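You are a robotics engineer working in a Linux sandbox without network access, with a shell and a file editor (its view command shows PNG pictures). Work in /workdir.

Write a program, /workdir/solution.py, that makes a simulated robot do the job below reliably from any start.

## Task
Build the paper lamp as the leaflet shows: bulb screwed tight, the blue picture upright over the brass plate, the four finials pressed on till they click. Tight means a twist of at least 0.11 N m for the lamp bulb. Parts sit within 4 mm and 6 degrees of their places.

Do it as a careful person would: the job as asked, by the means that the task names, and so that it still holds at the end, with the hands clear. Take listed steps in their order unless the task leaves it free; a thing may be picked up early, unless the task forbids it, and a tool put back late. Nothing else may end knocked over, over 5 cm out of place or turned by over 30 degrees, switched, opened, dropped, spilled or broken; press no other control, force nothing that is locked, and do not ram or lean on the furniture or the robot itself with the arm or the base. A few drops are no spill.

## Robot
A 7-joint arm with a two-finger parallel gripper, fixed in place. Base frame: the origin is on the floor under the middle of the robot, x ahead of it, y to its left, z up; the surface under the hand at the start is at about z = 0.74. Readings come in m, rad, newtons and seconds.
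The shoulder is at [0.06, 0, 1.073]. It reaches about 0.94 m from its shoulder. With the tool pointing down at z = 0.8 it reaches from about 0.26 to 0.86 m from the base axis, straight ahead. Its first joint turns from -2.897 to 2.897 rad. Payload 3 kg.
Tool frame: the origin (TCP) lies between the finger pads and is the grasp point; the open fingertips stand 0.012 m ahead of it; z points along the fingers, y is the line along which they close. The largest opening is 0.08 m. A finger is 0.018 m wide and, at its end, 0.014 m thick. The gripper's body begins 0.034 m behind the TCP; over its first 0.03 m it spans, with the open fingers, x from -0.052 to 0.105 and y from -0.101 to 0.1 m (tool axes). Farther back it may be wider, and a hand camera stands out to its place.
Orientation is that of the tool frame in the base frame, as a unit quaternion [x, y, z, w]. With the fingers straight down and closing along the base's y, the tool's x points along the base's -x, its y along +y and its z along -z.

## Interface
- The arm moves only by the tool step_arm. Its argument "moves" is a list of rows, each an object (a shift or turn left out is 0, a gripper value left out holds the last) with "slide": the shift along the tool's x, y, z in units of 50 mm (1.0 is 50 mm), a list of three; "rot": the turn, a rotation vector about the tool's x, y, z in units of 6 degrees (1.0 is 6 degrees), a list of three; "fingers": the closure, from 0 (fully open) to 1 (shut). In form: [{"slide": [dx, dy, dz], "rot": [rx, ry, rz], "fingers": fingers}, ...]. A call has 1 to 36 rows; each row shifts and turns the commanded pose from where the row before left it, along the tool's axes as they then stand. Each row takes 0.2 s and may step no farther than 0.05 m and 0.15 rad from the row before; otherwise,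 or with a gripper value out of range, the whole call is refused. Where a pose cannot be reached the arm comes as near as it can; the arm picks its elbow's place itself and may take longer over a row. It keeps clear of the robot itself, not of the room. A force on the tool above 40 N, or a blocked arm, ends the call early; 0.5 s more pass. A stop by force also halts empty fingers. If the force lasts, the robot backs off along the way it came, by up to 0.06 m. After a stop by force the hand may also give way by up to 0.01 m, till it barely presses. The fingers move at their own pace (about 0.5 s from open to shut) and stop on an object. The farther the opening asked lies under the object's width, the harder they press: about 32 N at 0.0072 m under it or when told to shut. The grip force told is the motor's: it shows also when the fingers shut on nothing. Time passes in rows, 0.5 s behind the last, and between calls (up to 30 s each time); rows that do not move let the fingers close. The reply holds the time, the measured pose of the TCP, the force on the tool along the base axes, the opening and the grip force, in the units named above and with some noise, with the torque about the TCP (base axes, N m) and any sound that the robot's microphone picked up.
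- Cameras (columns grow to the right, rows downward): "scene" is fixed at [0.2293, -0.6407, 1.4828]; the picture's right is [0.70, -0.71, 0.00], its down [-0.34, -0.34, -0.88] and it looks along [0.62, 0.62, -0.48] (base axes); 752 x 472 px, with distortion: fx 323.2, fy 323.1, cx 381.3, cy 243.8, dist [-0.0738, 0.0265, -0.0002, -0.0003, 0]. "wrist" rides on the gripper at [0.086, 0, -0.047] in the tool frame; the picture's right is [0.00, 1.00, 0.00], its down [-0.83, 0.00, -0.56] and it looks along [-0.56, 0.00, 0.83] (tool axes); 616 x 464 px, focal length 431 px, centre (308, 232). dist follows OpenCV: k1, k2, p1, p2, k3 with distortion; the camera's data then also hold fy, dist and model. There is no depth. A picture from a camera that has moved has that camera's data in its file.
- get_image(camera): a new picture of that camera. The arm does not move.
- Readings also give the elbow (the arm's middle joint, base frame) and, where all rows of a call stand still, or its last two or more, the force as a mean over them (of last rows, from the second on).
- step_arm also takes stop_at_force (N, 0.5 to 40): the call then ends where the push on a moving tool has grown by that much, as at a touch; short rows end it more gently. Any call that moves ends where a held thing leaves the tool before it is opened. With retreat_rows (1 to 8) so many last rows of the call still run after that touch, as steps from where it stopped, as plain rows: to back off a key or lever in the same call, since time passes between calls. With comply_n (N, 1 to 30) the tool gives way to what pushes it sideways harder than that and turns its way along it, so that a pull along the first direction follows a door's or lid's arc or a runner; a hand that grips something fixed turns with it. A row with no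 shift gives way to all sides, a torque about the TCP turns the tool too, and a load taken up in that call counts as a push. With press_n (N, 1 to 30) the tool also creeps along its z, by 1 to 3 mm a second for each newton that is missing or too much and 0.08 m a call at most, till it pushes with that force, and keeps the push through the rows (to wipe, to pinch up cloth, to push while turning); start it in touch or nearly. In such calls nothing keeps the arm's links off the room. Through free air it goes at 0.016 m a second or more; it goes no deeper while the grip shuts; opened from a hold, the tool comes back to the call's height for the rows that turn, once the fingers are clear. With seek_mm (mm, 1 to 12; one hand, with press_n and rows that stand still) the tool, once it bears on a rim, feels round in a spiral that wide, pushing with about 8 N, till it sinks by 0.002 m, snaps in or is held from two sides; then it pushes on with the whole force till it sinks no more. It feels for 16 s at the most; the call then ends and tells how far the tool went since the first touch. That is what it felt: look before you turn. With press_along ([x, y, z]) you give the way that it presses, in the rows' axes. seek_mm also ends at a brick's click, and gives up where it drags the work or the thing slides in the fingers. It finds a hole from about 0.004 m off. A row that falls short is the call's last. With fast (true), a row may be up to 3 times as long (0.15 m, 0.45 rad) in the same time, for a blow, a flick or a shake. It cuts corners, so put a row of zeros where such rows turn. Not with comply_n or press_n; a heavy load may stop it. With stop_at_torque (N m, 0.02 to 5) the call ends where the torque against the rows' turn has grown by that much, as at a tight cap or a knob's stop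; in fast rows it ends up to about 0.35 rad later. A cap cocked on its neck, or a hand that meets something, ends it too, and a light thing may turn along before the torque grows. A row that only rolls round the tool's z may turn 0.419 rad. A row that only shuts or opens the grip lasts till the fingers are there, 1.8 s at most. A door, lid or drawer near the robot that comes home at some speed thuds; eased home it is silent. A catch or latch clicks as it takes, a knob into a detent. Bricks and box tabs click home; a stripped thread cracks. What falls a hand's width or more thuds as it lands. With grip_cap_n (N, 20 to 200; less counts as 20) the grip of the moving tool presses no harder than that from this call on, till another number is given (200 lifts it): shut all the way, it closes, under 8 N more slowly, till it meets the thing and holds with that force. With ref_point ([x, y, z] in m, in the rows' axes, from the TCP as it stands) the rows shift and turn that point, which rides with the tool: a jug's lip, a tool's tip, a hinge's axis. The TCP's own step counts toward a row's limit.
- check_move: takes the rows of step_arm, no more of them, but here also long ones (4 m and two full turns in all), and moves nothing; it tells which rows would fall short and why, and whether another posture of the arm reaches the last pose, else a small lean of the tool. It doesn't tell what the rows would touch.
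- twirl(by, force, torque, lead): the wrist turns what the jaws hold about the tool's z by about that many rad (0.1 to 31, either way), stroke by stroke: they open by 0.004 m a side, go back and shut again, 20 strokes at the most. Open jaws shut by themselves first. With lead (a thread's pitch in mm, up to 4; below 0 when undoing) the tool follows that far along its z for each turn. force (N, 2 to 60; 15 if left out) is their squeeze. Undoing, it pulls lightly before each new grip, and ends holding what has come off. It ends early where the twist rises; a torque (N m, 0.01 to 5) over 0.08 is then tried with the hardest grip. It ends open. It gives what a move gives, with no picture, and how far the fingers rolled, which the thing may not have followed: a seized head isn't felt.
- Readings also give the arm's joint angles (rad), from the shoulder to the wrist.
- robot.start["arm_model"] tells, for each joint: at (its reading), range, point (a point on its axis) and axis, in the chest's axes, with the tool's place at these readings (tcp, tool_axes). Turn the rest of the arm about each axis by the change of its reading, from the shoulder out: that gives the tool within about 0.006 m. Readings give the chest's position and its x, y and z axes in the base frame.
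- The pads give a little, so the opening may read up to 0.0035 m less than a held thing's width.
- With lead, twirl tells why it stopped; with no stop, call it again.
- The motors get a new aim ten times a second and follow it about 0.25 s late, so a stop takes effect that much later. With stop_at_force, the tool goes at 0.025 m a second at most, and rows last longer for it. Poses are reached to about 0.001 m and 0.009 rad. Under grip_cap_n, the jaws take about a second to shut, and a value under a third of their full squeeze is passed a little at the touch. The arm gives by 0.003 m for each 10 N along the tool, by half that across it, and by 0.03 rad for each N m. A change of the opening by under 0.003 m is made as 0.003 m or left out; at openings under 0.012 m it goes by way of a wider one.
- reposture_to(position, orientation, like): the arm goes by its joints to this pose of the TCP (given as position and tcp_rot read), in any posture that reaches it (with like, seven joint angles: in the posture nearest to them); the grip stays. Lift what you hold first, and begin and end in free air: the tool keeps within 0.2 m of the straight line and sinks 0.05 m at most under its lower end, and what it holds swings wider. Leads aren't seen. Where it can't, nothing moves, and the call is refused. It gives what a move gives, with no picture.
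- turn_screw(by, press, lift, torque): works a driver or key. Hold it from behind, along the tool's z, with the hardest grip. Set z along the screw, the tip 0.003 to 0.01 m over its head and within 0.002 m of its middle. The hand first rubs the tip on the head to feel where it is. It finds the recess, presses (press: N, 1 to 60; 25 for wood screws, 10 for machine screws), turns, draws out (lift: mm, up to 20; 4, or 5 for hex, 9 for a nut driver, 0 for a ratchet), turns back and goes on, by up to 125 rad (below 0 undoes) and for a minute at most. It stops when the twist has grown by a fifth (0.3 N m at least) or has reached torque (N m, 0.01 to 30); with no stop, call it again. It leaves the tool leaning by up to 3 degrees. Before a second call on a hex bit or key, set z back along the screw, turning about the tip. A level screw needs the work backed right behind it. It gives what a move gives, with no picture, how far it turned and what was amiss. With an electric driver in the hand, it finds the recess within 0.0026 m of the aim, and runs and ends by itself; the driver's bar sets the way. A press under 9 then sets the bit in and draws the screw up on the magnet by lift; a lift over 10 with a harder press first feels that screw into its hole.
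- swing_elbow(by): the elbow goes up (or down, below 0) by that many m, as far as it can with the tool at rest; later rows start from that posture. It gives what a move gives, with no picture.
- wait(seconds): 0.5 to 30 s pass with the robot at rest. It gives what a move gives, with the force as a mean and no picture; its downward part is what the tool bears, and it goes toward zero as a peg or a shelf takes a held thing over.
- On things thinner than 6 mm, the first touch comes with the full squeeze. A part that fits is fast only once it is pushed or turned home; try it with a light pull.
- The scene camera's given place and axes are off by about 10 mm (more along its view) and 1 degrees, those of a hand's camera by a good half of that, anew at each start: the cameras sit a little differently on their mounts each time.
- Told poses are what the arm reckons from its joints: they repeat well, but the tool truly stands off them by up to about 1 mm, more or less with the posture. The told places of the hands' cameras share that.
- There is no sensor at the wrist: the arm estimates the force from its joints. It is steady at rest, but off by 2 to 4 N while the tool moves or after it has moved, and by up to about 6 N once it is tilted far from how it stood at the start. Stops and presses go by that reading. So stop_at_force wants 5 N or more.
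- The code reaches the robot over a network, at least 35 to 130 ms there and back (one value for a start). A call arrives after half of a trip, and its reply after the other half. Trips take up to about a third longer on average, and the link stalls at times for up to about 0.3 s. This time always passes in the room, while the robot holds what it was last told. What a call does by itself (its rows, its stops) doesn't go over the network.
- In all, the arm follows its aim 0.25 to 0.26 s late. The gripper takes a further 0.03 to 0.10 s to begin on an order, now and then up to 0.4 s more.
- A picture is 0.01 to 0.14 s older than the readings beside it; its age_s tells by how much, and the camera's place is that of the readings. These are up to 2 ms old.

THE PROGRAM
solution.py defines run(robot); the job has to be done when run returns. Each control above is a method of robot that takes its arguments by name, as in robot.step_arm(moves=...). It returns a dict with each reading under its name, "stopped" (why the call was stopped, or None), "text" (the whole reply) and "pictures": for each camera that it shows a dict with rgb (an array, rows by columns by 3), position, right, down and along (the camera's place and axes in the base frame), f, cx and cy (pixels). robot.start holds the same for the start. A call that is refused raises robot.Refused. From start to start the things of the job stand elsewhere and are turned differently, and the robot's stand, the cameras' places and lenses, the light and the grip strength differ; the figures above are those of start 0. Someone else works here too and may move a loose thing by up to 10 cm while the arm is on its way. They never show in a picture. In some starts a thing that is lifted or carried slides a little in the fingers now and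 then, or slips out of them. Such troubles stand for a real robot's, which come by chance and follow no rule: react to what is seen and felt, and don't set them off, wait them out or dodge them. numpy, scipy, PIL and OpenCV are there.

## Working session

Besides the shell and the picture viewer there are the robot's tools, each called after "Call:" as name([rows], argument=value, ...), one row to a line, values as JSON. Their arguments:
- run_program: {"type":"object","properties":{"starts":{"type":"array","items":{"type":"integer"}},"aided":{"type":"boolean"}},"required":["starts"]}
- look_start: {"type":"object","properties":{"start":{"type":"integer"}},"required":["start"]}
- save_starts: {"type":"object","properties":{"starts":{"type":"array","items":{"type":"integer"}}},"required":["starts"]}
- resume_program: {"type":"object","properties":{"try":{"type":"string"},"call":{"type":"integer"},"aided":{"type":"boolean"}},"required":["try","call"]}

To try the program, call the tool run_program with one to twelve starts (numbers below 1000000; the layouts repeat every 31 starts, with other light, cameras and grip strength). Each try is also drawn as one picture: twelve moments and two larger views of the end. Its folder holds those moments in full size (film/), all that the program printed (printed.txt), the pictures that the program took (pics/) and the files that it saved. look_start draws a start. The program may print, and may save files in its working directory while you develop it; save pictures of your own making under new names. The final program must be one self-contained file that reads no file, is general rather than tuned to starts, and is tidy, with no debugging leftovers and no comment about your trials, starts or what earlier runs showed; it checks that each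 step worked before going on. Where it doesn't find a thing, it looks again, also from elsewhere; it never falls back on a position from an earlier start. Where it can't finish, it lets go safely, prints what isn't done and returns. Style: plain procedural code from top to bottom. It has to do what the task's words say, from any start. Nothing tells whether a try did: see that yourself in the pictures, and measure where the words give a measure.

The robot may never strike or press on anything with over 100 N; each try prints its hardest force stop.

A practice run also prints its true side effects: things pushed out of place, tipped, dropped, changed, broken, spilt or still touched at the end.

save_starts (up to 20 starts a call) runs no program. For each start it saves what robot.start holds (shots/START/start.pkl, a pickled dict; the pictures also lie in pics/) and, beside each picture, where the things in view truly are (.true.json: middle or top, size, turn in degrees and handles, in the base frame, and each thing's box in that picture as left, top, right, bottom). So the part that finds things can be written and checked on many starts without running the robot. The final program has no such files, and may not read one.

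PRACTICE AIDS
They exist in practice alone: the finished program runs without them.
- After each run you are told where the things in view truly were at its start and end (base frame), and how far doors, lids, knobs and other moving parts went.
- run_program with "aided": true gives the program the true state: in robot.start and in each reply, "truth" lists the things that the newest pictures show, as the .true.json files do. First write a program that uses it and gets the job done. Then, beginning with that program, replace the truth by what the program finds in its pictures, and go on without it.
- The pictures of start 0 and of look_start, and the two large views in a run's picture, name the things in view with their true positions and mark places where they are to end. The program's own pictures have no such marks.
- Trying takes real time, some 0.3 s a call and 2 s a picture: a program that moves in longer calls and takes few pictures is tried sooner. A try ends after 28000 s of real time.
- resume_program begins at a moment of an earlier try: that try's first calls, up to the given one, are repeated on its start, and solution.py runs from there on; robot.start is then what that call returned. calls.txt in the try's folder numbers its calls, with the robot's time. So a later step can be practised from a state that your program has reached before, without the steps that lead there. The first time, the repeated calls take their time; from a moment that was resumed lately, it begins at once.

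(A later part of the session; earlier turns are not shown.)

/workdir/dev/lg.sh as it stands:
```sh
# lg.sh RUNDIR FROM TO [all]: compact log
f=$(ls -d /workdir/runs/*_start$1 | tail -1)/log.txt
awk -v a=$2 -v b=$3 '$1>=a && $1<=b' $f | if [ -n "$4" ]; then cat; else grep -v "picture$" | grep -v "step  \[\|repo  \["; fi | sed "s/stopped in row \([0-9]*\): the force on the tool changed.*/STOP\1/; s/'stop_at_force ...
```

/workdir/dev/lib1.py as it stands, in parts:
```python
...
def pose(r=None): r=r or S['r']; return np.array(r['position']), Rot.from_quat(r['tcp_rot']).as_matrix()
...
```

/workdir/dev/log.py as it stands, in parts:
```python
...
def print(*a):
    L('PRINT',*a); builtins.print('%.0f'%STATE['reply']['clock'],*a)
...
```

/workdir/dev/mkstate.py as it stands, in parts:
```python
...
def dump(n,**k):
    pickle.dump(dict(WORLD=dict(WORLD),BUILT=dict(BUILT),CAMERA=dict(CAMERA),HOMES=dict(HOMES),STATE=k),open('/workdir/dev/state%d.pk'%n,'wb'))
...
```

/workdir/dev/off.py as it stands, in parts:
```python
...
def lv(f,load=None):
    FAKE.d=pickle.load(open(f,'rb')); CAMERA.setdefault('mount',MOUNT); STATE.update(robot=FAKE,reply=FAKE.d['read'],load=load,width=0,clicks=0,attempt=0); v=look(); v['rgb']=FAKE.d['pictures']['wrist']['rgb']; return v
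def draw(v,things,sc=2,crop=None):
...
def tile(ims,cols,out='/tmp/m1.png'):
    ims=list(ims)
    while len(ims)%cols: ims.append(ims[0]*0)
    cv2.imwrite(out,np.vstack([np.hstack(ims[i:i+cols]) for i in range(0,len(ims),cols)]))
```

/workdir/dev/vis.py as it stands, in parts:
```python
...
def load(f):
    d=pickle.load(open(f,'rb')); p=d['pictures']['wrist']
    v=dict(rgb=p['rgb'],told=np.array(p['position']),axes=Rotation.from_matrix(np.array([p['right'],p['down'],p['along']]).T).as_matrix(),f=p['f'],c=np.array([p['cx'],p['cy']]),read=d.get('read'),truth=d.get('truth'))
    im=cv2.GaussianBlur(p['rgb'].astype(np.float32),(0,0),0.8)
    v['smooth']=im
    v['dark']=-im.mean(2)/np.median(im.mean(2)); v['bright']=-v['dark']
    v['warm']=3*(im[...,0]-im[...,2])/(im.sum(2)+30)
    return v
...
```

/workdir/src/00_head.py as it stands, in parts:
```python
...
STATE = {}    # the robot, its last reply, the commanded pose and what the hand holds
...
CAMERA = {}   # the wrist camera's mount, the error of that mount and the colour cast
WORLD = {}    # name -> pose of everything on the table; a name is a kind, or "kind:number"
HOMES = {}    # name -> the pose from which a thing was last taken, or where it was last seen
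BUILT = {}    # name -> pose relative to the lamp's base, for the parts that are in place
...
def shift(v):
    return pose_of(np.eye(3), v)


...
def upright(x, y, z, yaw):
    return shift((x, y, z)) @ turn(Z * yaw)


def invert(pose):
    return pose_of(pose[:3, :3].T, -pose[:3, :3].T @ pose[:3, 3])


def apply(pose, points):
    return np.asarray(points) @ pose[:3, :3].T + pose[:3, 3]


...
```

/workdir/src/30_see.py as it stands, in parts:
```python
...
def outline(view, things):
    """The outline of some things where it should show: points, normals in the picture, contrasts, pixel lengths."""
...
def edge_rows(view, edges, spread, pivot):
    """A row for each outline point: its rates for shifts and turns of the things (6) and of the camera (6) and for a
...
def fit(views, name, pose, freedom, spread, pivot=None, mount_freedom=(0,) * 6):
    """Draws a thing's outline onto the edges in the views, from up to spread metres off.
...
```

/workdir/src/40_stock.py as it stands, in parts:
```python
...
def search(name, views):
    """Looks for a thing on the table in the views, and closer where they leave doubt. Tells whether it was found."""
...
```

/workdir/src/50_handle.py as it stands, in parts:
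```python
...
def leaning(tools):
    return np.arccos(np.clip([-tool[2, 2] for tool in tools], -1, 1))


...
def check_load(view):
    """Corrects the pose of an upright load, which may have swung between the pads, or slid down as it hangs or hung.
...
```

```bash
cd /workdir && cat dev/off.py; ls runs/047_start535/v*.pkl | tail -12; grep -n "load finial" runs/047_start535/log.txt runs/076_start597/log.txt | cut -c1-200; bash dev/lg.sh 597 700 720 all
```

```text
# offline harness: exec the sources, replay pickled pictures
import glob,pickle,time,sys
for f in sorted(glob.glob('/workdir/src/*.py')): exec(compile(open(f).read(),f,'exec'))
np.set_printoptions(precision=4, suppress=True, linewidth=200)
class Fake:
    def get_image(s,camera): return s.d
    def wait(s,seconds): return s.d['read']
FAKE=Fake()
_s=pickle.load(open('/workdir/shots/0/start.pkl','rb')); STATE['reply']=_s; MOUNT=invert(measured())@camera_pose(_s['pictures']['wrist']); load_arm(_s)
def lv(f,load=None):
    FAKE.d=pickle.load(open(f,'rb')); CAMERA.setdefault('mount',MOUNT); STATE.update(robot=FAKE,reply=FAKE.d['read'],load=load,width=0,clicks=0,attempt=0); v=look(); v['rgb']=FAKE.d['pictures']['wrist']['rgb']; return v
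def draw(v,things,sc=2,crop=None):
    im=cv2.resize(np.ascontiguousarray(v['rgb'][:,:,::-1]),None,fx=sc,fy=sc,interpolation=cv2.INTER_CUBIC)
    for n,p in things:
        P,N,C,L=outline(v,with_parts(n,p))
        if not len(P): continue
        px=project(v,P); o,s=find_edges(v,px,N,C,2.5)
        for q,a,b in zip(px,o,s): cv2.circle(im,tuple(int(a) for a in np.round(((q+0.5)*sc-0.5)*4)),4,(0,255,0) if b*ramp(abs(a),2,1)>0.5 else (0,0,255),-1,cv2.LINE_AA,2)
    if crop is not None:
        c=(project(v,crop[0])*sc).astype(int); h=crop[1]; im=cv2.copyMakeBorder(im,h,h,h,h,0); c=np.clip(c,0,np.array(im.shape[1::-1])-2*h); im=im[c[1]:c[1]+2*h,c[0]:c[0]+2*h]
    return im
def tile(ims,cols,out='/tmp/m1.png'):
    ims=list(ims)
    while len(ims)%cols: ims.append(ims[0]*0)
    cv2.imwrite(out,np.vstack([np.hstack(ims[i:i+cols]) for i in range(0,len(ims),cols)]))
runs/047_start535/v312.pkl
runs/047_start535/v320.pkl
runs/047_start535/v331.pkl
runs/047_start535/v336.pkl
runs/047_start535/v347.pkl
runs/047_start535/v434.pkl
runs/047_start535/v444.pkl
runs/047_start535/v457.pkl
runs/047_start535/v467.pkl
runs/047_start535/v482.pkl
runs/047_start535/v493.pkl
runs/047_start535/v506.pkl
runs/047_start535/log.txt:407: 677.5 load finial:3 [(0.76, 58), (0.79, 60), (0.48, 78), (0.52, 85), (0.41, 67), (0.9, 68), (0.99, 74), (0.97, 74), (0.89, 73), (0.76, 57)] change [-5.2   0.04  3.23] [ 
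runs/047_start535/log.txt:508: 795.0 load finial:2 [(0.78, 95), (0.83, 105), (0.19, 25), (0.52, 108), (0.53, 111), (0.73, 93), (0.43, 71), (0.37, 58), (0.41, 71), (0.79, 96)] change [ 0.57 -0.04 -0.65
runs/047_start535/log.txt:535: 835.8 load finial:0 [(0.62, 65), (0.45, 53), (0.34, 50), (0.19, 34), (0.37, 66), (0.54, 58), (0.36, 45), (0.33, 54), (0.33, 55), (0.59, 45)] change [-0.57  0.04 -0.2 ] [
runs/047_start535/log.txt:565: 877.0 load finial:1 [(0.66, 46), (0.53, 36), (0.29, 22), (0.59, 49), (0.62, 52), (0.4, 30), (0.33, 29), (0.4, 44), (0.33, 48), (0.67, 47)] change [-0.23  0.01 -0.1 ] [-0
runs/076_start597/log.txt:451: 717.7 load finial:3 [(0.8, 63), (0.19, 17), (0.42, 62), (0.49, 72), (0.49, 72), (0.96, 74), (1.0, 77), (0.93, 71), (0.68, 51), (0.8, 62)] change [-6.02  0.06  2.32] [-0.
runs/076_start597/log.txt:553: 832.7 load finial:0 [(0.87, 81), (0.84, 86), (0.32, 38), (0.53, 94), (0.48, 84), (0.15, 13), (0.43, 54), (0.33, 54), (0.37, 63), (0.86, 80)] change [-1.32  0.02 -0.45] [
runs/076_start597/log.txt:582: 874.5 load finial:2 [(0.6, 70), (0.61, 70), (0.25, 29), (0.29, 48), (0.35, 66), (0.55, 58), (0.3, 30), (0.4, 55), (0.42, 68), (0.46, 37)] change [-0.44  0.   -0.15] [-0.
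runs/076_start597/log.txt:613: 914.4 load finial:1 [(0.53, 46), (0.39, 28), (0.31, 23), (0.16, 10), (0.35, 23), (0.32, 26), (0.18, 16), (0.15, 14), (0.17, 19), (0.48, 37)] change [-0.09  0.01 -0.02] [
 700.5 #369 step [515.2 411.3 807.2] F [-2. 1. 1.] g 33.8 
 703.1 #371 picture
 703.1 follow finial:3 True [(0.81, 143)] 
 703.1 #372 step [534.1 393.6 781.6] F [-1. 2. 1.] g 33.8 
 704.2 #373 step {saf: 10} [552.7 376.7 757.1] F [-3. 2. 1.] g 33.8 
 706.1 #374 step [552.6 376.7 757. ] F [-3. 2. 1.] g 16.7 
 707.1 #375 step [552.7 376.6 797.6] F [-0. 1. -2.] g 16.7 
 708.6 #376 step [ 552.8 376.1 1038.9] F [-2. 2. -2.] g 16.7 
 711.4 #377 repo [ 564.9 298.4 1039.6] F [-1. 2. 0.] g 16.7 
 712.7 #378 repo [ 561.6 266.7 1039.9] F [-1. 3. 0.] g 16.7 
 714.1 #379 repo [ 578.4 261.4 1040.3] F [ 1. 1. -2.] g 16.7 
 715.5 #380 step [ 578.7 261.3 1006.3] F [0. 0. 0.] g 16.7 
 717.7 #382 picture
 717.7 load finial:3 [(0.8, 63), (0.19, 17), (0.42, 62), (0.49, 72), (0.49, 72), (0.96, 74), (1.0, 77), (0.93, 71), (0.68, 51), (0.8, 62)] change [-6.02 0.06 2.32] [-0. -
 717.7 follow base False [(0.3, 387)] 
 717.7 #383 step {saf: 8} [584.3 258.1 987.7] F [1. 1. 1.] g 16.7 
 719.3 #384 step [583.9 259.4 985.2] F [-0. 0. 0.] g 16.7 
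```

```bash
cd /workdir && cat > /tmp/ov.py <<'E'
exec(open('/workdir/dev/off.py').read())
def ld(f):
    d=pickle.load(open(f,'rb')); st=d['state']
    WORLD.clear(); WORLD.update(st['WORLD']); BUILT.clear(); BUILT.update(st['BUILT']); CAMERA.clear(); CAMERA.update(st['CAMERA']); HOMES.clear(); HOMES.update(st.get('HOMES',{}))
    return lv(f,st['load']),d
if __name__=='__main__':
  ims=[]
  for f in ('runs/076_start582/v355.pkl','runs/076_start597/v382.pkl','runs/076_start582/v759.pkl'):
    v,d=ld(f); n,h=v['load']; p=v['tool']@h
    ims.append(draw(v,[(n,p)],4,(p[:3,3],280)))
    check_load(v); p2=v['tool']@STATE['load'][1]
    ims.append(draw(v,[(n,p2)],4,(p[:3,3],280)))
    print(v['focal'],(p2-p)[:3,3],np.degrees(leaning([v['tool']])),h[:3,3], v['opening'])
  tile([ims[0],ims[2],ims[4],ims[1],ims[3],ims[5]],3)
E
python3 /tmp/ov.py
```

```text
431.4 [-0.0017  0.0057  0.0019] [44.8019] [0.0076 0.     0.0186] 0.0166
431.4 [-0.0052  0.0028  0.0026] [44.8823] [ 0.0071 -0.      0.0184] 0.0167
431.4 [-0.0008  0.0027  0.0024] [59.8068] [ 0.0112 -0.      0.0156] 0.017
```

View /tmp/m1.png

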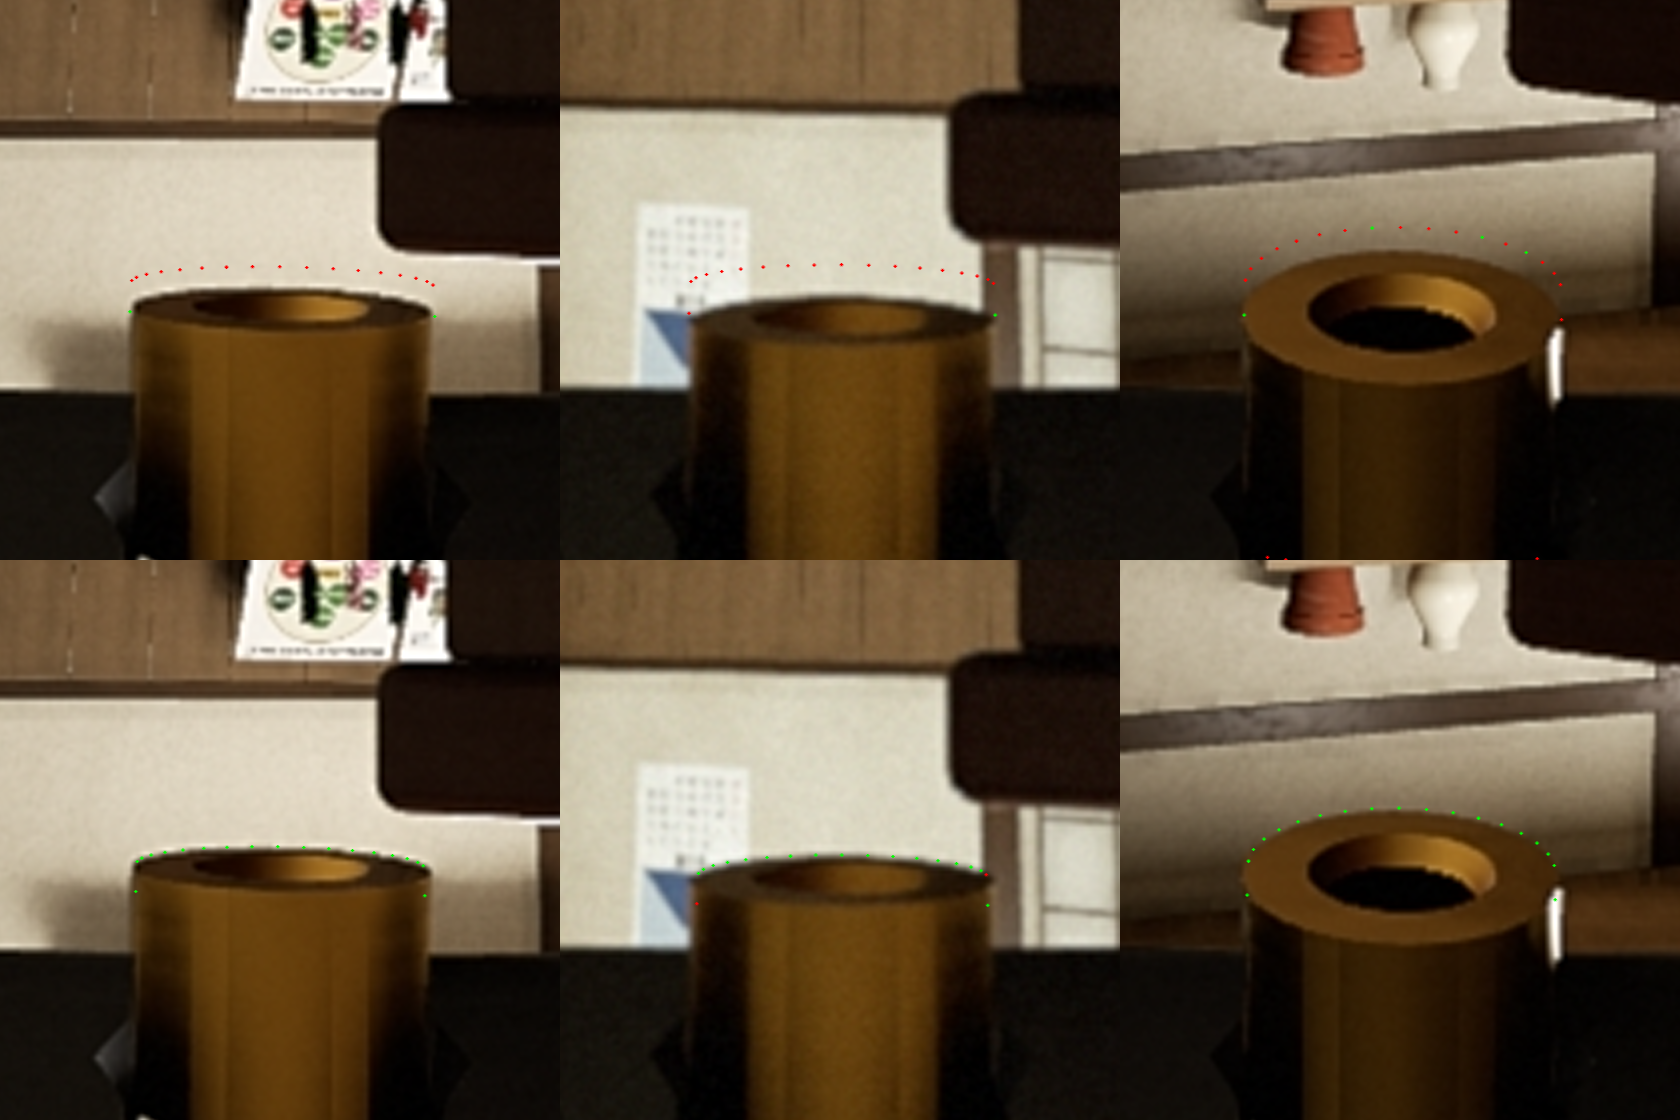

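```bash
cd /workdir && cat > /tmp/ov2.py <<'E'
__name__='x'
exec(open('/tmp/ov.py').read())
ims=[];ims2=[]
for f in ('runs/076_start582/v355.pkl','runs/076_start597/v382.pkl','runs/076_start582/v759.pkl'):
    v,d=ld(f); n,h=v['load']; tool=v['tool']; p=tool@h
    level = upright(*tool[:3, 3], np.arctan2(-tool[0, 1], tool[1, 1]))
    r=fit([v],n,p,(0.0005,0.0003,0.001,0.002,0.0005,0.0005),0.004,level)
    print(r[1:],(invert(level)@r[0]-invert(level)@p)[:3,3])
    ims.append(draw(v,[(n,r[0])],4,(p[:3,3],280)))
    e=outline(v,{n:r[0]}); print(edge_rows(v,e,0.0005,level)[:,13:].round(2).T); print(e[2].T)
    r=fit([v],n,p,(0.0005,0.0003,0.003,0.002,0.0005,0.0005),0.004,level)
    print(r[1:],(invert(level)@r[0]-invert(level)@p)[:3,3])
    ims2.append(draw(v,[(n,r[0])],4,(p[:3,3],280)))
tile(ims+ims2,3)
E
python3 /tmp/ov2.py
```

```text
(np.float64(0.7315679042272937), np.float64(57.297461556879284)) [-0.      0.      0.0013]
[[-0.14 -0.08 -0.15 -0.22 -0.3  -0.38 -0.48 -0.8  -0.72 -0.46 -0.25 -0.2  -0.14 -0.15 -0.2  -0.17 -0.17 -0.75 -0.38  2.5  -2.04  2.5  -2.5 ]
 [ 1.    1.    1.    1.    1.    1.    1.    1.    1.    1.    1.    1.    1.    1.    1.    1.    1.    1.    1.    0.    1.    0.    0.  ]
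 [ 3.69  3.54  3.28  2.9   2.43  1.86  1.24  0.65  0.54  1.06  1.67  2.24  2.74  3.14  3.44  3.64  3.72  7.64  7.64  4.3   4.31  6.34  6.31]
 [ 2.5   2.5   2.5   2.5   2.5   2.5   2.5   2.5   2.5   2.5   2.5   2.5   2.5   2.5   2.5   2.5   2.5   2.5   2.5   2.5   2.5   2.5   2.5 ]]
[[ 0.   0.   0.   0.   0.   0.   0.   0.   0.   0.   0.   0.   0.   0.   0.   0.   0.   0.   0.   0.6  0.   0.6  0.6]
 [ 0.   0.   0.   0.   0.   0.   0.   0.   0.   0.   0.   0.   0.   0.   0.   0.   0.   0.   0.   1.   0.   1.   1. ]
 [ 0.   0.   0.   0.   0.   0.   0.   0.   0.   0.   0.   0.   0.   0.   0.   0.   0.   0.   0.  -1.   0.  -1.  -1. ]]
(np.float64(0.7284960319569586), np.float64(57.062232728808446)) [0.     0.     0.0014]
(np.float64(0.8038677500797214), np.float64(63.256116339846244)) [-0.     -0.      0.0019]
[[-0.17 -0.34 -0.29 -0.39 -0.44 -0.53 -0.81 -1.61 -0.94 -0.66 -0.6  -0.47 -0.38 -0.34 -0.34 -0.17 -0.15 -0.76 -0.19 -1.69 -0.65  2.5   2.5 ]
 [ 1.    1.    1.    1.    1.    1.    1.    1.    1.    1.    1.    1.    1.    1.    1.    1.    1.    1.    1.    1.    1.    0.    0.  ]
 [ 3.68  3.53  3.26  2.88  2.4   1.83  1.22  0.66  0.62  1.14  1.74  2.3   2.78  3.18  3.47  3.65  3.73  7.67  7.67  4.31  4.3   6.34  6.35]
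 [ 2.5   2.5   2.5   2.5   2.5   2.5   2.5   2.5   2.5   2.5   2.5   2.5   2.5   2.5   2.5   2.5   2.5   2.5   2.5   2.5   2.5   2.5   2.5 ]]
[[ 0.   0.   0.   0.   0.   0.   0.   0.   0.   0.   0.   0.   0.   0.   0.   0.   0.   0.   0.   0.   0.   0.6  0.6]
 [ 0.   0.   0.   0.   0.   0.   0.   0.   0.   0.   0.   0.   0.   0.   0.   0.   0.   0.   0.   0.   0.   1.   1. ]
 [ 0.   0.   0.   0.   0.   0.   0.   0.   0.   0.   0.   0.   0.   0.   0.   0.   0.   0.   0.   0.   0.  -1.  -1. ]]
(np.float64(0.7924043675935112), np.float64(62.36547326054077)) [ 0.    -0.     0.002]
(np.float64(0.7760655300523728), np.float64(70.18603556202174)) [-0.0001  0.      0.0014]
[[-0.19 -0.2  -0.19 -0.23 -0.16 -0.49 -0.59 -0.63  0.03 -0.11 -0.19 -0.21 -0.15 -0.18 -0.16 -0.14 -0.15  1.45  1.95  0.33 -0.72 -0.67 -2.21  0.01 -1.78  2.5  -2.5 ]
 [ 1.    1.    1.    1.    1.    1.    1.    1.    1.    1.    1.    1.    1.    1.    1.    1.    1.    1.    1.    1.    1.    1.    1.    1.    1.    0.    0.  ]
 [ 3.74  3.62  3.4   3.1   2.72  2.3   1.9   1.61  1.52  1.73  2.11  2.53  2.92  3.25  3.51  3.69  3.76  2.6   2.63  7.1   7.1   3.22  3.18  3.15  3.11  5.62  5.3 ]
 [ 2.5   2.5   2.5   2.5   2.5   2.5   2.5   2.5   2.5   2.5   2.5   2.5   2.5   2.5   2.5   2.5   2.5   2.5   2.5   2.5   2.5   2.5   2.5   2.5   2.5   2.5   2.5 ]]
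[[ 0.   0.   0.   0.   0.   0.   0.   0.   0.   0.   0.   0.   0.   0.   0.   0.   0.   0.6  0.6  0.   0.   0.   0.   0.   0.   0.6  0. ]
 [ 0.   0.   0.   0.   0.   0.   0.   0.   0.   0.   0.   0.   0.   0.   0.   0.   0.   1.   1.   0.   0.   0.   0.   0.   0.   1.   0. ]
 [ 0.   0.   0.   0.   0.   0.   0.   0.   0.   0.   0.   0.   0.   0.   0.   0.   0.  -1.  -1.   0.   0.   0.   0.   0.   0.  -1.   0. ]]
(np.float64(0.7429142079987457), np.float64(67.1791716096669)) [-0.      0.      0.0015]
```

View /tmp/m1.png

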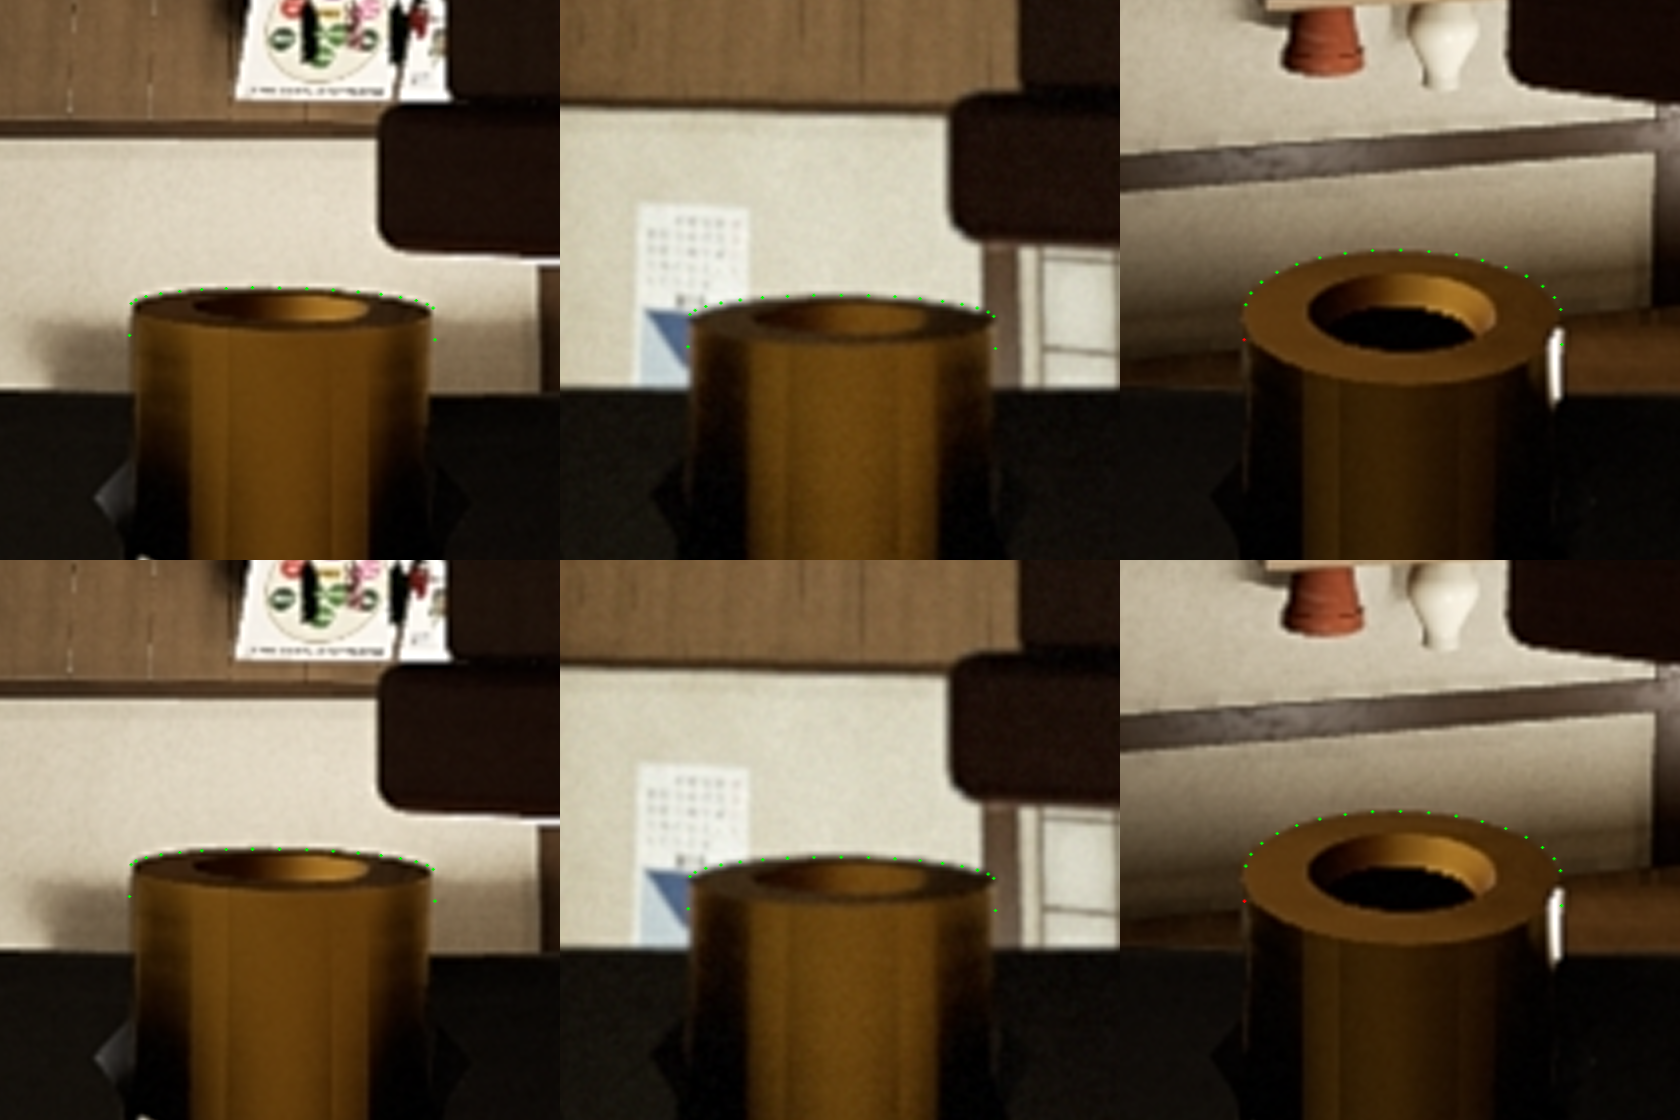

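```bash
cd /workdir && nproc && cat > /tmp/col.py <<'E'
import glob,re,pickle,os
out=[]
for f in sorted(glob.glob('runs/0*_start*/log.txt')):
    L=open(f).read().split('\n'); last=None
    for i,l in enumerate(L):
        m=re.search(r'#(\d+) picture',l)
        if m: last=int(m.group(1))
        m=re.search(r' load (finial|bulb)',l)
        if m and last:
            p=os.path.dirname(f)+'/v%03d.pkl'%last
            if os.path.exists(p):
                d=pickle.load(open(p,'rb'))
                st=d.get('state',{})
                if st.get('load') and 'HOMES' in st and st['load'][0] in st['HOMES']:
                    T=d.get('truth') or []
                    out.append((p,m.group(1),bool(T)))
pickle.dump(out,open('/tmp/cases.pk','wb'))
import collections
print(collections.Counter((p[5:8],k,t) for p,k,t in out))
E
python3 /tmp/col.py; du -sh runs
```

```text
2
Counter({('031', 'finial', False): 57, ('076', 'finial', False): 56, ('032', 'finial', False): 55, ('029', 'finial', False): 51, ('033', 'finial', False): 49, ('025', 'finial', True): 48, ('035', 'finial', False): 48, ('027', 'finial', True): 47, ('030', 'finial', False): 43, ('024', 'finial', True): 33, ('027', 'bulb', True): 15, ('024', 'bulb', True): 14, ('025', 'bulb', True): 12, ('031', 'bulb', False): 12, ('032', 'bulb', False): 12, ('033', 'bulb', False): 12, ('035', 'bulb', False): 12, ('047', 'finial', True): 12, ('057', 'finial', True): 12, ('076', 'bulb', False): 12, ('029', 'bulb', False): 11, ('030', 'bulb', False): 11, ('056', 'finial', True): 9, ('045', 'bulb', True): 6, ('028', 'finial', True): 3, ('047', 'bulb', True): 3, ('056', 'bulb', True): 2, ('072', 'finial', False): 1})
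19G	runs
```

```bash
cd /workdir && cat > /tmp/ev.py <<'E'
__name__='x'
import os; os.environ['OMP_NUM_THREADS']='1'; os.environ['OPENBLAS_NUM_THREADS']='1'
exec(open('/tmp/ov.py').read())
cv2.setNumThreads(1)
part=int(sys.argv[1])
cases=[c for c in pickle.load(open('/tmp/cases.pk','rb')) if c[1]=='finial'][part::2]
res={}
for f,k,t in cases:
    try: v,d=ld(f)
    except Exception as e: print(f,e); continue
    n,h=v['load']; tool=v['tool']; pose=tool@h
    level = upright(*tool[:3, 3], np.arctan2(-tool[0, 1], tool[1, 1]))
    play=0.001
    downs = [-Z, -pose[:3, :3] @ HOMES[n][2, :3]]
    slides = [0 * Z] + [0.003 * (step + 1) * down for down in downs for step in range(4)]
    R={}
    op=v['opening']
    for fat in (0,0.002):
        v['opening']=op-fat
        fits=[fit([v],n,shift(w)@pose,(play / 2, 0.0003, play, 0.002, 0.0005, 0.0005),0.004,level) for w in slides]
        fits.append(fit([v], n, pose, (0.001, 0.0003, 3 * play, 0.002, 0.03, 0.0005), 0.012, level))
        R[fat]=[(apply(invert(level),apply(p,Z*0.016))-apply(invert(level),apply(pose,Z*0.016)),s,l) for p,s,l in fits]
    T=d.get('truth') or []; T=T['things'] if isinstance(T,dict) else T
    T=[x for x in T if x['name']=='brass finial']; tr=None
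    if T:
        m=apply(pose,Z*0.016); x=min(T,key=lambda x:np.linalg.norm(m-x['centre']))
        if np.linalg.norm(m-x['centre'])<0.03: tr=(apply(invert(level),x['centre'])-apply(invert(level),m),x['tilt'])
    pitch=np.degrees(np.arctan2(tool[:3,2]@level[:3,0],-tool[2,2]))
    res[f]=dict(R=R,tr=tr,pitch=pitch,slides=slides,up=HOMES[n][2,2]>0.9)
pickle.dump(res,open('/tmp/ev%d.pk'%part,'wb'))
E
time (python3 /tmp/ev.py 0 & python3 /tmp/ev.py 1; wait)
```

```text
real	1m11.472s
user	2m10.615s
sys	0m0.603s
```

```bash
cd /workdir && cat > /tmp/an.py <<'E'
import pickle,numpy as np
np.set_printoptions(precision=1,suppress=True,linewidth=200)
res={**pickle.load(open('/tmp/ev0.pk','rb')),**pickle.load(open('/tmp/ev1.pk','rb'))}
def choose(r,fat,rule):
    F=r['R'][fat]; s=np.array([x[1] for x in F]); w=np.array([np.linalg.norm(x) for x in r['slides']]); hor=np.array([np.linalg.norm(x[:2]) for x in r['slides']])
    d=np.r_[np.minimum(5*w,0.08)+rule*(hor>0.002),0.15+40/(F[-1][2]+1)]
    i=np.argmax(s-d)
    return (F[i][0]*1000 if s[i]>0.5 else np.zeros(3)),i,s[i]
V=[(0,0),(0.002,0),(0,0.25),(0.002,0.15)]
for f,r in sorted(res.items()):
    C=[choose(r,*v) for v in V]
    tr=r['tr']
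    if max(abs(c[0][0]) for c in C)>1.8 or (tr and abs(tr[0][0])>0.0022) or len({c[2]>0.5 for c in C})>1:
        print(f[5:22],'p%4.0f'%r['pitch'],'U' if r['up'] else ' ',' | '.join('%4.1f %4.1f i%d %.2f'%(c[0][0],c[0][2],c[1],c[2]) for c in C),' s0 %.2f %.2f'%(r['R'][0][0][1],r['R'][0.002][0][1]),('TRUE %s t%.0f'%(tr[0][[0,2]]*1000,tr[1]) if tr else ''))
for v in V:
    e=[abs(choose(r,*v)[0][0]-r['tr'][0][0]*1000) for r in res.values() if r['tr'] and r['tr'][1]<8]
    print(v,len(e),np.mean(e),np.sum(np.array(e)>2.5),np.sum(np.array(e)>4),'unsure',sum(choose(r,*v)[2]<=0.5 for r in res.values()))
E
python3 /tmp/an.py
```

```text
024_start179/v362 p  45    6.0  1.2 i6 0.97 |  0.0  0.7 i0 1.00 | -0.1  0.5 i1 0.81 |  0.0  0.7 i0 1.00  s0 0.79 1.00 TRUE [0.8 0.6] t1
024_start179/v474 p  90    2.1  2.5 i5 0.81 | -0.0  0.2 i0 0.86 | -0.0  0.2 i0 0.78 | -0.0  0.2 i0 0.86  s0 0.78 0.86 TRUE [1.5 0.6] t1
024_start181/v516 p  60    2.8  1.6 i5 0.93 |  2.8  1.6 i5 0.96 | -0.1  0.5 i0 0.81 | -0.1  0.5 i0 0.86  s0 0.81 0.86 TRUE [-0.6 -0.8] t0
024_start182/v410 p  -0 U  0.1  0.7 i0 0.87 |  0.1  0.7 i0 0.97 |  0.1  0.7 i0 0.87 |  0.1  0.7 i0 0.97  s0 0.87 0.97 TRUE [2.3 0.3] t1
024_start183/v303 p  60   -0.1  0.9 i0 0.68 |  0.2 -7.5 i2 0.72 | -0.1  0.9 i0 0.68 |  0.2 -7.5 i2 0.72  s0 0.68 0.38 TRUE [-2.2 -0.4] t1
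024_start183/v362 p  60    2.9  0.6 i5 0.83 |  2.9  0.6 i5 0.90 |  0.0 -0.2 i0 0.80 |  0.0 -0.2 i0 0.86  s0 0.80 0.86 TRUE [-1.3 -1.4] t1
024_start185/v412 p  45    0.0 -2.1 i1 0.65 |  3.0 -1.7 i5 0.94 |  0.0 -2.1 i1 0.65 |  0.1 -1.9 i0 0.91  s0 0.31 0.91 TRUE [0.9 0.5] t1
024_start196/v374 p-105   -2.9 -0.8 i5 0.81 | -2.9 -0.8 i5 0.88 | -0.1  0.7 i0 0.61 | -2.9 -0.8 i5 0.88  s0 0.61 0.71 TRUE [-0.6  1.2] t1
025_start220/v414 p  75    2.6  2.0 i5 0.82 |  2.6  2.0 i5 0.86 | -0.0  0.3 i0 0.78 | -0.0  0.3 i0 0.81  s0 0.78 0.81 TRUE [0.1 1.1] t1
025_start220/v438 p  90   -0.1  0.4 i0 0.85 |  2.2  2.6 i5 0.91 | -0.1  0.4 i0 0.85 | -0.1  0.4 i0 0.88  s0 0.85 0.88 TRUE [0.5 1.8] t1
025_start221/v326 p -90   -0.2  0.3 i0 0.62 | -0.2  0.3 i0 0.63 | -0.2  0.3 i0 0.62 | -0.2  0.3 i0 0.63  s0 0.62 0.63 TRUE [-2.5  0.1] t1
025_start221/v447 p -90    0.1 -0.4 i0 0.59 |  0.1 -0.4 i0 0.63 |  0.1 -0.4 i0 0.59 |  0.1 -0.4 i0 0.63  s0 0.59 0.63 TRUE [-2.3 -1.2] t0
025_start222/v452 p  90    2.2  2.3 i5 0.84 |  2.2  2.3 i5 0.90 | -0.0  0.3 i0 0.81 | -0.0  0.3 i0 0.84  s0 0.81 0.84 TRUE [0.1 0.8] t0
025_start225/v378 p  45    3.0 -0.2 i5 0.90 |  0.0 -0.4 i0 0.87 |  0.0 -0.4 i0 0.72 |  0.0 -0.4 i0 0.87  s0 0.72 0.87 TRUE [-1.4 -1. ] t1
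025_start229/v377 p  75    2.7  1.3 i5 0.88 |  2.7  1.3 i5 0.93 | -0.2 -0.8 i1 0.85 | -0.2 -0.9 i1 0.87  s0 0.68 0.70 TRUE [-0.5 -0.8] t0
025_start235/v527 p  75    2.6  2.1 i5 0.87 |  2.6  2.1 i5 0.87 | -0.1  0.5 i0 0.78 | -0.1  0.5 i0 0.80  s0 0.78 0.80 TRUE [0.1 1.6] t0
025_start246/v420 p -90    0.1 -0.4 i0 0.67 |  0.1 -0.4 i0 0.67 |  0.1 -0.4 i0 0.67 |  0.1 -0.4 i0 0.67  s0 0.67 0.67 TRUE [2.7 0.9] t0
025_start246/v443 p -90   -0.0  0.6 i0 0.74 | -0.0  0.6 i0 0.74 | -0.0  0.6 i0 0.74 | -0.0  0.6 i0 0.74  s0 0.74 0.74 TRUE [3.  2.4] t1
025_start246/v487 p -90    0.0 -0.2 i0 0.77 |  0.0 -0.2 i0 0.79 |  0.0 -0.2 i0 0.77 |  0.0 -0.2 i0 0.79  s0 0.77 0.79 TRUE [-2.9  0.7] t0
025_start247/v381 p  75    2.5  2.8 i5 0.84 |  2.5  2.7 i5 0.90 | -0.1  1.1 i0 0.80 | -0.1  1.1 i0 0.87  s0 0.80 0.87 TRUE [-0.6  1.2] t0
025_start247/v454 p  75    2.6  2.1 i5 0.76 |  2.6  2.1 i5 0.84 | -0.0  0.5 i0 0.71 | -0.0  0.5 i0 0.79  s0 0.71 0.79 TRUE [ 0.3 -0.3] t1
027_start249/v510 p  75    2.7  1.4 i5 0.81 |  2.7  1.4 i5 0.90 | -0.3 -0.7 i1 0.74 | -0.3 -0.7 i1 0.77  s0 0.71 0.75 TRUE [-0.1 -1.7] t1
027_start255/v572 p  90    2.2  2.5 i5 0.87 |  2.2  2.5 i5 0.87 | -0.1  0.4 i0 0.85 | -0.1  0.4 i0 0.85  s0 0.85 0.85 TRUE [0. 1.] t0
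027_start261/v353 p  -0 U -0.3 -1.4 i0 0.77 | -0.3 -1.4 i0 0.87 | -0.3 -1.4 i0 0.77 | -0.3 -1.4 i0 0.87  s0 0.77 0.87 TRUE [-2.5  0.2] t0
027_start262/v393 p  75   -0.1  1.0 i0 0.86 |  2.5  2.8 i5 0.92 | -0.1  1.0 i0 0.86 | -0.1  1.0 i0 0.88  s0 0.86 0.88 TRUE [1.7 1.3] t0
027_start262/v438 p  90    2.1  2.5 i5 0.91 |  2.1  2.5 i5 0.92 | -0.0  0.3 i0 0.85 | -0.0  0.3 i0 0.89  s0 0.85 0.89 TRUE [1.4 0.5] t0
029_start311/v360 p  90    0.0  0.2 i0 0.89 |  2.0  2.4 i5 0.92 |  0.0  0.2 i0 0.89 |  0.0  0.2 i0 0.90  s0 0.89 0.90 
029_start314/v481 p  90    2.3  2.4 i5 0.93 |  2.3  2.4 i5 0.93 | -0.0  0.2 i0 0.91 | -0.0  0.2 i0 0.91  s0 0.91 0.91 
029_start315/v506 p  90    2.5  1.5 i5 0.83 |  2.5  1.5 i5 0.83 | -0.3 -1.7 i1 0.78 |  0.3 -0.8 i0 0.79  s0 0.76 0.79 
029_start317/v420 p  75    2.5  2.7 i5 0.82 |  2.5  2.7 i5 0.88 | -0.0  1.0 i0 0.71 | -0.0  1.0 i0 0.78  s0 0.71 0.78 
029_start331/v485 p -90   -6.0 -0.1 i6 0.73 | -6.0 -0.1 i6 0.75 | -6.0 -0.1 i6 0.73 | -6.0 -0.1 i6 0.75  s0 0.32 0.34 
029_start333/v401 p  90   -0.1  0.3 i0 0.83 |  2.2  2.5 i5 0.88 | -0.1  0.3 i0 0.83 | -0.1  0.3 i0 0.85  s0 0.83 0.85 
030_start349/v355 p  45    6.0 -0.4 i6 0.65 | -0.0  2.0 i0 0.85 | -0.0 -7.8 i2 0.64 | -0.0  2.0 i0 0.85  s0 0.61 0.85 
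030_start350/v473 p -90   -2.2 -2.3 i5 0.68 | -2.2 -2.3 i5 0.68 | -0.1  0.1 i0 0.65 | -0.1  0.1 i0 0.66  s0 0.65 0.66 
030_start351/v385 p-105   -3.0 -0.2 i5 0.84 | -3.0 -0.2 i5 0.94 | -0.1  1.1 i0 0.67 | -0.1  1.1 i0 0.80  s0 0.67 0.80 
030_start356/v375 p  90    2.2  2.3 i5 0.92 |  2.2  2.3 i5 0.96 |  0.0  0.0 i0 0.85 |  0.0  0.0 i0 0.90  s0 0.85 0.90 
030_start357/v373 p -90   -2.8 -0.4 i5 0.70 | -0.7  1.8 i0 0.71 | -0.7  1.8 i0 0.68 | -0.7  1.8 i0 0.71  s0 0.68 0.71 
030_start357/v434 p  75    8.5  2.6 i7 0.85 |  6.0  1.0 i6 0.91 |  8.5  2.6 i7 0.85 |  6.0  1.0 i6 0.91  s0 0.42 0.44 
030_start357/v461 p  90    2.2  2.0 i5 0.88 |  2.2  2.0 i5 0.93 | -0.3 -1.1 i1 0.84 | -0.3 -1.1 i1 0.89  s0 0.33 0.26 
030_start358/v499 p  75    2.6  1.6 i5 0.86 |  2.6  1.6 i5 0.85 |  0.1 -0.0 i0 0.83 |  0.1 -0.0 i0 0.82  s0 0.83 0.82 
030_start389/v434 p  90    2.2  2.5 i5 0.89 |  2.2  2.5 i5 0.93 | -0.0  0.3 i0 0.81 | -0.0  0.3 i0 0.84  s0 0.81 0.84 
030_start389/v478 p  90    2.5  1.4 i5 0.92 |  2.5  1.4 i5 0.91 |  0.3 -1.0 i0 0.88 |  0.3 -1.0 i0 0.87  s0 0.88 0.87 
031_start411/v351 p  45    5.9  1.5 i6 0.96 |  3.0  1.2 i5 0.96 | -0.0  1.0 i0 0.84 | -0.0  1.0 i0 0.92  s0 0.84 0.92 
031_start421/v457 p  90    2.3  2.1 i5 0.89 |  2.3  2.1 i5 0.89 |  0.1 -0.1 i0 0.84 |  0.1 -0.1 i0 0.84  s0 0.84 0.84 
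031_start427/v342 p  45    6.0  0.9 i6 1.00 |  0.0  0.4 i0 0.99 |  0.0  0.4 i0 0.82 |  0.0  0.4 i0 0.99  s0 0.82 0.99 
031_start428/v516 p  60    2.9  1.0 i5 0.88 |  2.9  1.1 i5 0.96 |  0.0  0.2 i0 0.72 |  0.0  0.2 i0 0.89  s0 0.72 0.89 
031_start430/v507 p  75    2.6  1.9 i5 0.83 |  2.6  1.9 i5 0.88 |  0.0  0.2 i0 0.79 |  0.0  0.2 i0 0.86  s0 0.79 0.86 
031_start430/v585 p  45    6.0  0.3 i6 0.92 |  0.0 -0.1 i0 0.87 |  0.0 -0.1 i0 0.65 |  0.0 -0.1 i0 0.87  s0 0.65 0.87 
031_start455/v495 p  75    2.7  1.1 i5 0.90 |  2.7  1.1 i5 0.91 |  0.2 -0.5 i0 0.84 | -0.2 -1.0 i1 0.87  s0 0.84 0.83 
032_start465/v454 p -90   -2.4 -1.1 i5 0.79 | -0.3  0.9 i0 0.83 | -0.3  0.9 i0 0.78 | -0.3  0.9 i0 0.83  s0 0.78 0.83 
032_start466/v459 p  60    2.8  1.7 i5 0.82 |  2.8  1.7 i5 0.87 | -0.0  0.8 i0 0.71 | -0.0  0.8 i0 0.76  s0 0.71 0.76 
032_start469/v380 p  90    2.2  2.1 i5 0.86 |  2.2  2.1 i5 0.93 |  0.2 -0.1 i0 0.78 |  0.2 -0.1 i0 0.83  s0 0.78 0.83 
032_start469/v455 p  90    2.2  2.2 i5 0.87 |  2.2  2.1 i5 0.97 |  0.2 -0.1 i0 0.81 |  0.2 -0.1 i0 0.89  s0 0.81 0.89 
032_start470/v448 p  90   -0.1  0.6 i0 0.85 |  2.2  2.6 i5 0.85 | -0.1  0.6 i0 0.85 | -0.1  0.6 i0 0.84  s0 0.85 0.84 
032_start474/v406 p  90    2.1  2.7 i5 0.79 | -0.1  0.5 i0 0.84 | -0.1  0.5 i0 0.77 | -0.1  0.5 i0 0.84  s0 0.77 0.84 
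032_start490/v383 p  60    0.0  0.3 i0 0.80 |  2.9  1.2 i5 0.94 |  0.0  0.3 i0 0.80 | -0.2  0.0 i1 0.87  s0 0.80 0.86 
032_start491/v486 p  75   -0.1  0.4 i0 0.78 |  2.6  2.1 i5 0.92 | -0.1  0.4 i0 0.78 | -0.1  0.4 i0 0.80  s0 0.78 0.80 
033_start473/v349 p  45    6.0  1.9 i6 0.88 |  3.0  1.7 i5 0.95 | -0.0  1.5 i0 0.78 | -0.0  1.5 i0 0.93  s0 0.78 0.93 
033_start475/v387 p-105   -0.1  0.4 i0 0.78 | -2.8 -1.0 i5 0.90 | -0.1  0.4 i0 0.78 | -0.1  0.4 i0 0.86  s0 0.78 0.86 
033_start477/v387 p  75    2.6  2.4 i5 0.84 |  2.6  2.4 i5 0.93 | -0.1  0.9 i0 0.82 | -0.1  0.9 i0 0.86  s0 0.82 0.86 
033_start480/v373 p  90    2.1  2.6 i5 0.86 |  0.1  0.4 i0 0.87 |  0.1  0.4 i0 0.84 |  0.1  0.4 i0 0.87  s0 0.84 0.87 
033_start480/v403 p  75    2.6  2.7 i5 0.84 | -0.1  1.1 i0 0.89 | -0.1  1.1 i0 0.81 | -0.1  1.1 i0 0.89  s0 0.81 0.89 
033_start481/v381 p -90   -2.5 -1.2 i5 0.73 | -2.5 -1.2 i5 0.73 | -0.3  0.8 i0 0.70 | -0.3  0.8 i0 0.68  s0 0.70 0.68 
033_start481/v418 p -90   -2.3 -2.2 i5 0.68 | -0.1 -0.0 i0 0.69 | -0.1 -0.0 i0 0.66 | -0.1 -0.0 i0 0.69  s0 0.66 0.69 
033_start482/v450 p  90    2.4  2.0 i5 0.85 |  0.2 -0.1 i0 0.85 |  0.3 -0.1 i0 0.79 |  0.2 -0.1 i0 0.85  s0 0.79 0.85 
035_start514/v420 p  45    6.0  1.2 i6 0.98 |  0.0  0.5 i0 1.00 | -0.1  0.2 i1 0.84 |  0.0  0.5 i0 1.00  s0 0.81 1.00 
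035_start514/v577 p 105   -0.1  0.2 i0 0.77 |  3.2 -0.3 i5 0.70 | -0.1  0.2 i0 0.77 | -0.1  0.1 i0 0.66  s0 0.77 0.66 
035_start518/v391 p  45    6.0  1.9 i6 0.92 |  3.0  1.7 i5 0.92 | -0.0  1.4 i0 0.83 | -0.0  1.5 i0 0.88  s0 0.83 0.88 
035_start519/v388 p  45    6.0  0.5 i6 0.87 |  0.0  0.2 i0 0.80 | -0.0 -0.2 i1 0.64 |  0.0  0.2 i0 0.80  s0 0.60 0.80 
035_start520/v348 p  45   -0.0  1.7 i0 0.93 |  2.9  2.0 i5 1.00 | -0.0  1.7 i0 0.93 | -0.0  1.7 i0 0.93  s0 0.93 0.93 
035_start523/v517 p  45    3.0  1.3 i5 0.97 |  5.9  1.6 i6 0.98 | -0.0  1.1 i0 0.80 | -0.0  1.1 i0 0.91  s0 0.80 0.91 
047_start535/v347 p  45    6.0  1.4 i6 0.99 |  6.0  1.4 i6 1.00 | -0.1  0.5 i1 0.79 | -0.0  0.8 i0 0.86  s0 0.76 0.86 TRUE [0.6 0.8] t1
047_start535/v493 p-105    0.0 -0.2 i0 0.66 |  0.0 -0.2 i0 0.75 |  0.0 -0.2 i0 0.66 |  0.0 -0.2 i0 0.75  s0 0.66 0.75 TRUE [-2.5 -1.2] t2
056_start545/v427 p  90    2.1  2.9 i5 0.87 | -0.2  0.9 i0 0.83 | -0.2  0.9 i0 0.83 | -0.2  0.9 i0 0.83  s0 0.83 0.83 TRUE [0.6 2. ] t0
057_start548/v100 p  -0 U  0.2  0.9 i0 0.70 |  0.2  0.7 i0 0.73 |  0.2  0.9 i0 0.70 |  0.2  0.7 i0 0.73  s0 0.70 0.73 TRUE [3.5 0.3] t0
057_start548/v109 p  -0 U  0.1  0.3 i0 0.72 |  0.0  0.3 i0 0.77 |  0.1  0.3 i0 0.72 |  0.0  0.3 i0 0.77  s0 0.72 0.77 TRUE [ 4.3 -0.8] t0
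057_start548/v124 p  -0 U  0.0  0.0 i3 0.47 |  0.0  0.0 i7 0.39 |  0.0  0.0 i3 0.47 |  0.0  0.0 i7 0.39  s0 0.25 0.00 TRUE [5.7 0.1] t0
057_start548/v133 p  -0 U  0.0  0.0 i2 0.45 |  0.0  0.0 i2 0.49 |  0.0  0.0 i2 0.45 |  0.0  0.0 i2 0.49  s0 0.17 0.00 TRUE [5.9 0.4] t0
057_start548/v147 p  -0 U -0.0 -6.1 i2 0.60 |  0.0 -6.0 i6 0.62 | -0.0 -6.1 i2 0.60 |  0.0 -6.0 i6 0.62  s0 0.26 0.00 TRUE [5.3 0.2] t0
057_start548/v156 p  -0 U  0.0  0.0 i0 0.45 |  0.0  0.0 i4 0.44 |  0.0  0.0 i0 0.45 |  0.0  0.0 i4 0.44  s0 0.45 0.35 TRUE [4.7 6.1] t0
057_start548/v758 p  -0 U  0.0  0.0 i6 0.31 |  0.0  0.0 i4 0.30 |  0.0  0.0 i6 0.31 |  0.0  0.0 i4 0.30  s0 0.15 0.00 TRUE [6.1 0.4] t0
057_start548/v862 p  -0 U -0.0 -6.1 i6 0.50 |  0.0  0.0 i8 0.48 | -0.0 -6.1 i6 0.50 |  0.0  0.0 i8 0.48  s0 0.31 0.18 TRUE [5.6 0.1] t0
057_start548/v952 p  -0 U  0.0  0.0 i5 0.33 |  0.0  0.0 i1 0.28 |  0.0  0.0 i5 0.33 |  0.0  0.0 i1 0.28  s0 0.20 0.08 TRUE [4.6 6.2] t0
076_start582/v355 p  45    6.0  1.9 i6 1.00 | -0.0  1.3 i0 1.00 | -0.0  1.3 i0 0.73 | -0.0  1.3 i0 1.00  s0 0.73 1.00 
076_start582/v469 p  60    2.8  2.6 i5 0.85 |  2.8  2.5 i5 0.95 | -0.1  1.6 i0 0.74 | -0.1  1.6 i0 0.87  s0 0.74 0.87 
076_start582/v759 p  60    2.8  2.4 i5 0.88 |  2.8  2.3 i5 0.91 | -0.1  1.4 i0 0.78 | -0.1  1.4 i0 0.84  s0 0.78 0.84 
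076_start582/v854 p  90    2.1  2.8 i5 0.84 |  2.1  2.8 i5 0.88 | -0.2  0.8 i0 0.73 | -0.2  0.8 i0 0.76  s0 0.73 0.76 
076_start596/v439 p  75    2.8  1.1 i5 0.79 |  2.8  1.1 i5 0.86 | -0.2 -1.0 i1 0.73 | -0.3 -1.0 i1 0.81  s0 0.71 0.79 
076_start597/v382 p  45    5.9  2.6 i6 1.00 | -0.0  1.9 i0 1.00 | -0.0  1.9 i0 0.80 | -0.0  1.9 i0 1.00  s0 0.80 1.00 
076_start598/v453 p  75    2.7  1.2 i5 0.95 |  2.7  1.2 i5 0.93 | -0.2 -0.8 i1 0.91 | -0.3 -0.8 i1 0.91  s0 0.37 0.55 
076_start599/v426 p-105   -2.9 -0.9 i5 0.79 | -2.9 -0.9 i5 0.87 | -0.1  0.6 i0 0.67 | -0.1  0.5 i0 0.79  s0 0.67 0.79 
(0, 0) 163 1.1987889983802034 21 12 unsure 5
(0.002, 0) 163 1.1557932327285627 19 10 unsure 6
(0, 0.25) 163 0.9667029370320253 12 8 unsure 5
(0.002, 0.15) 163 0.9686663568142375 12 8 unsure 6
```

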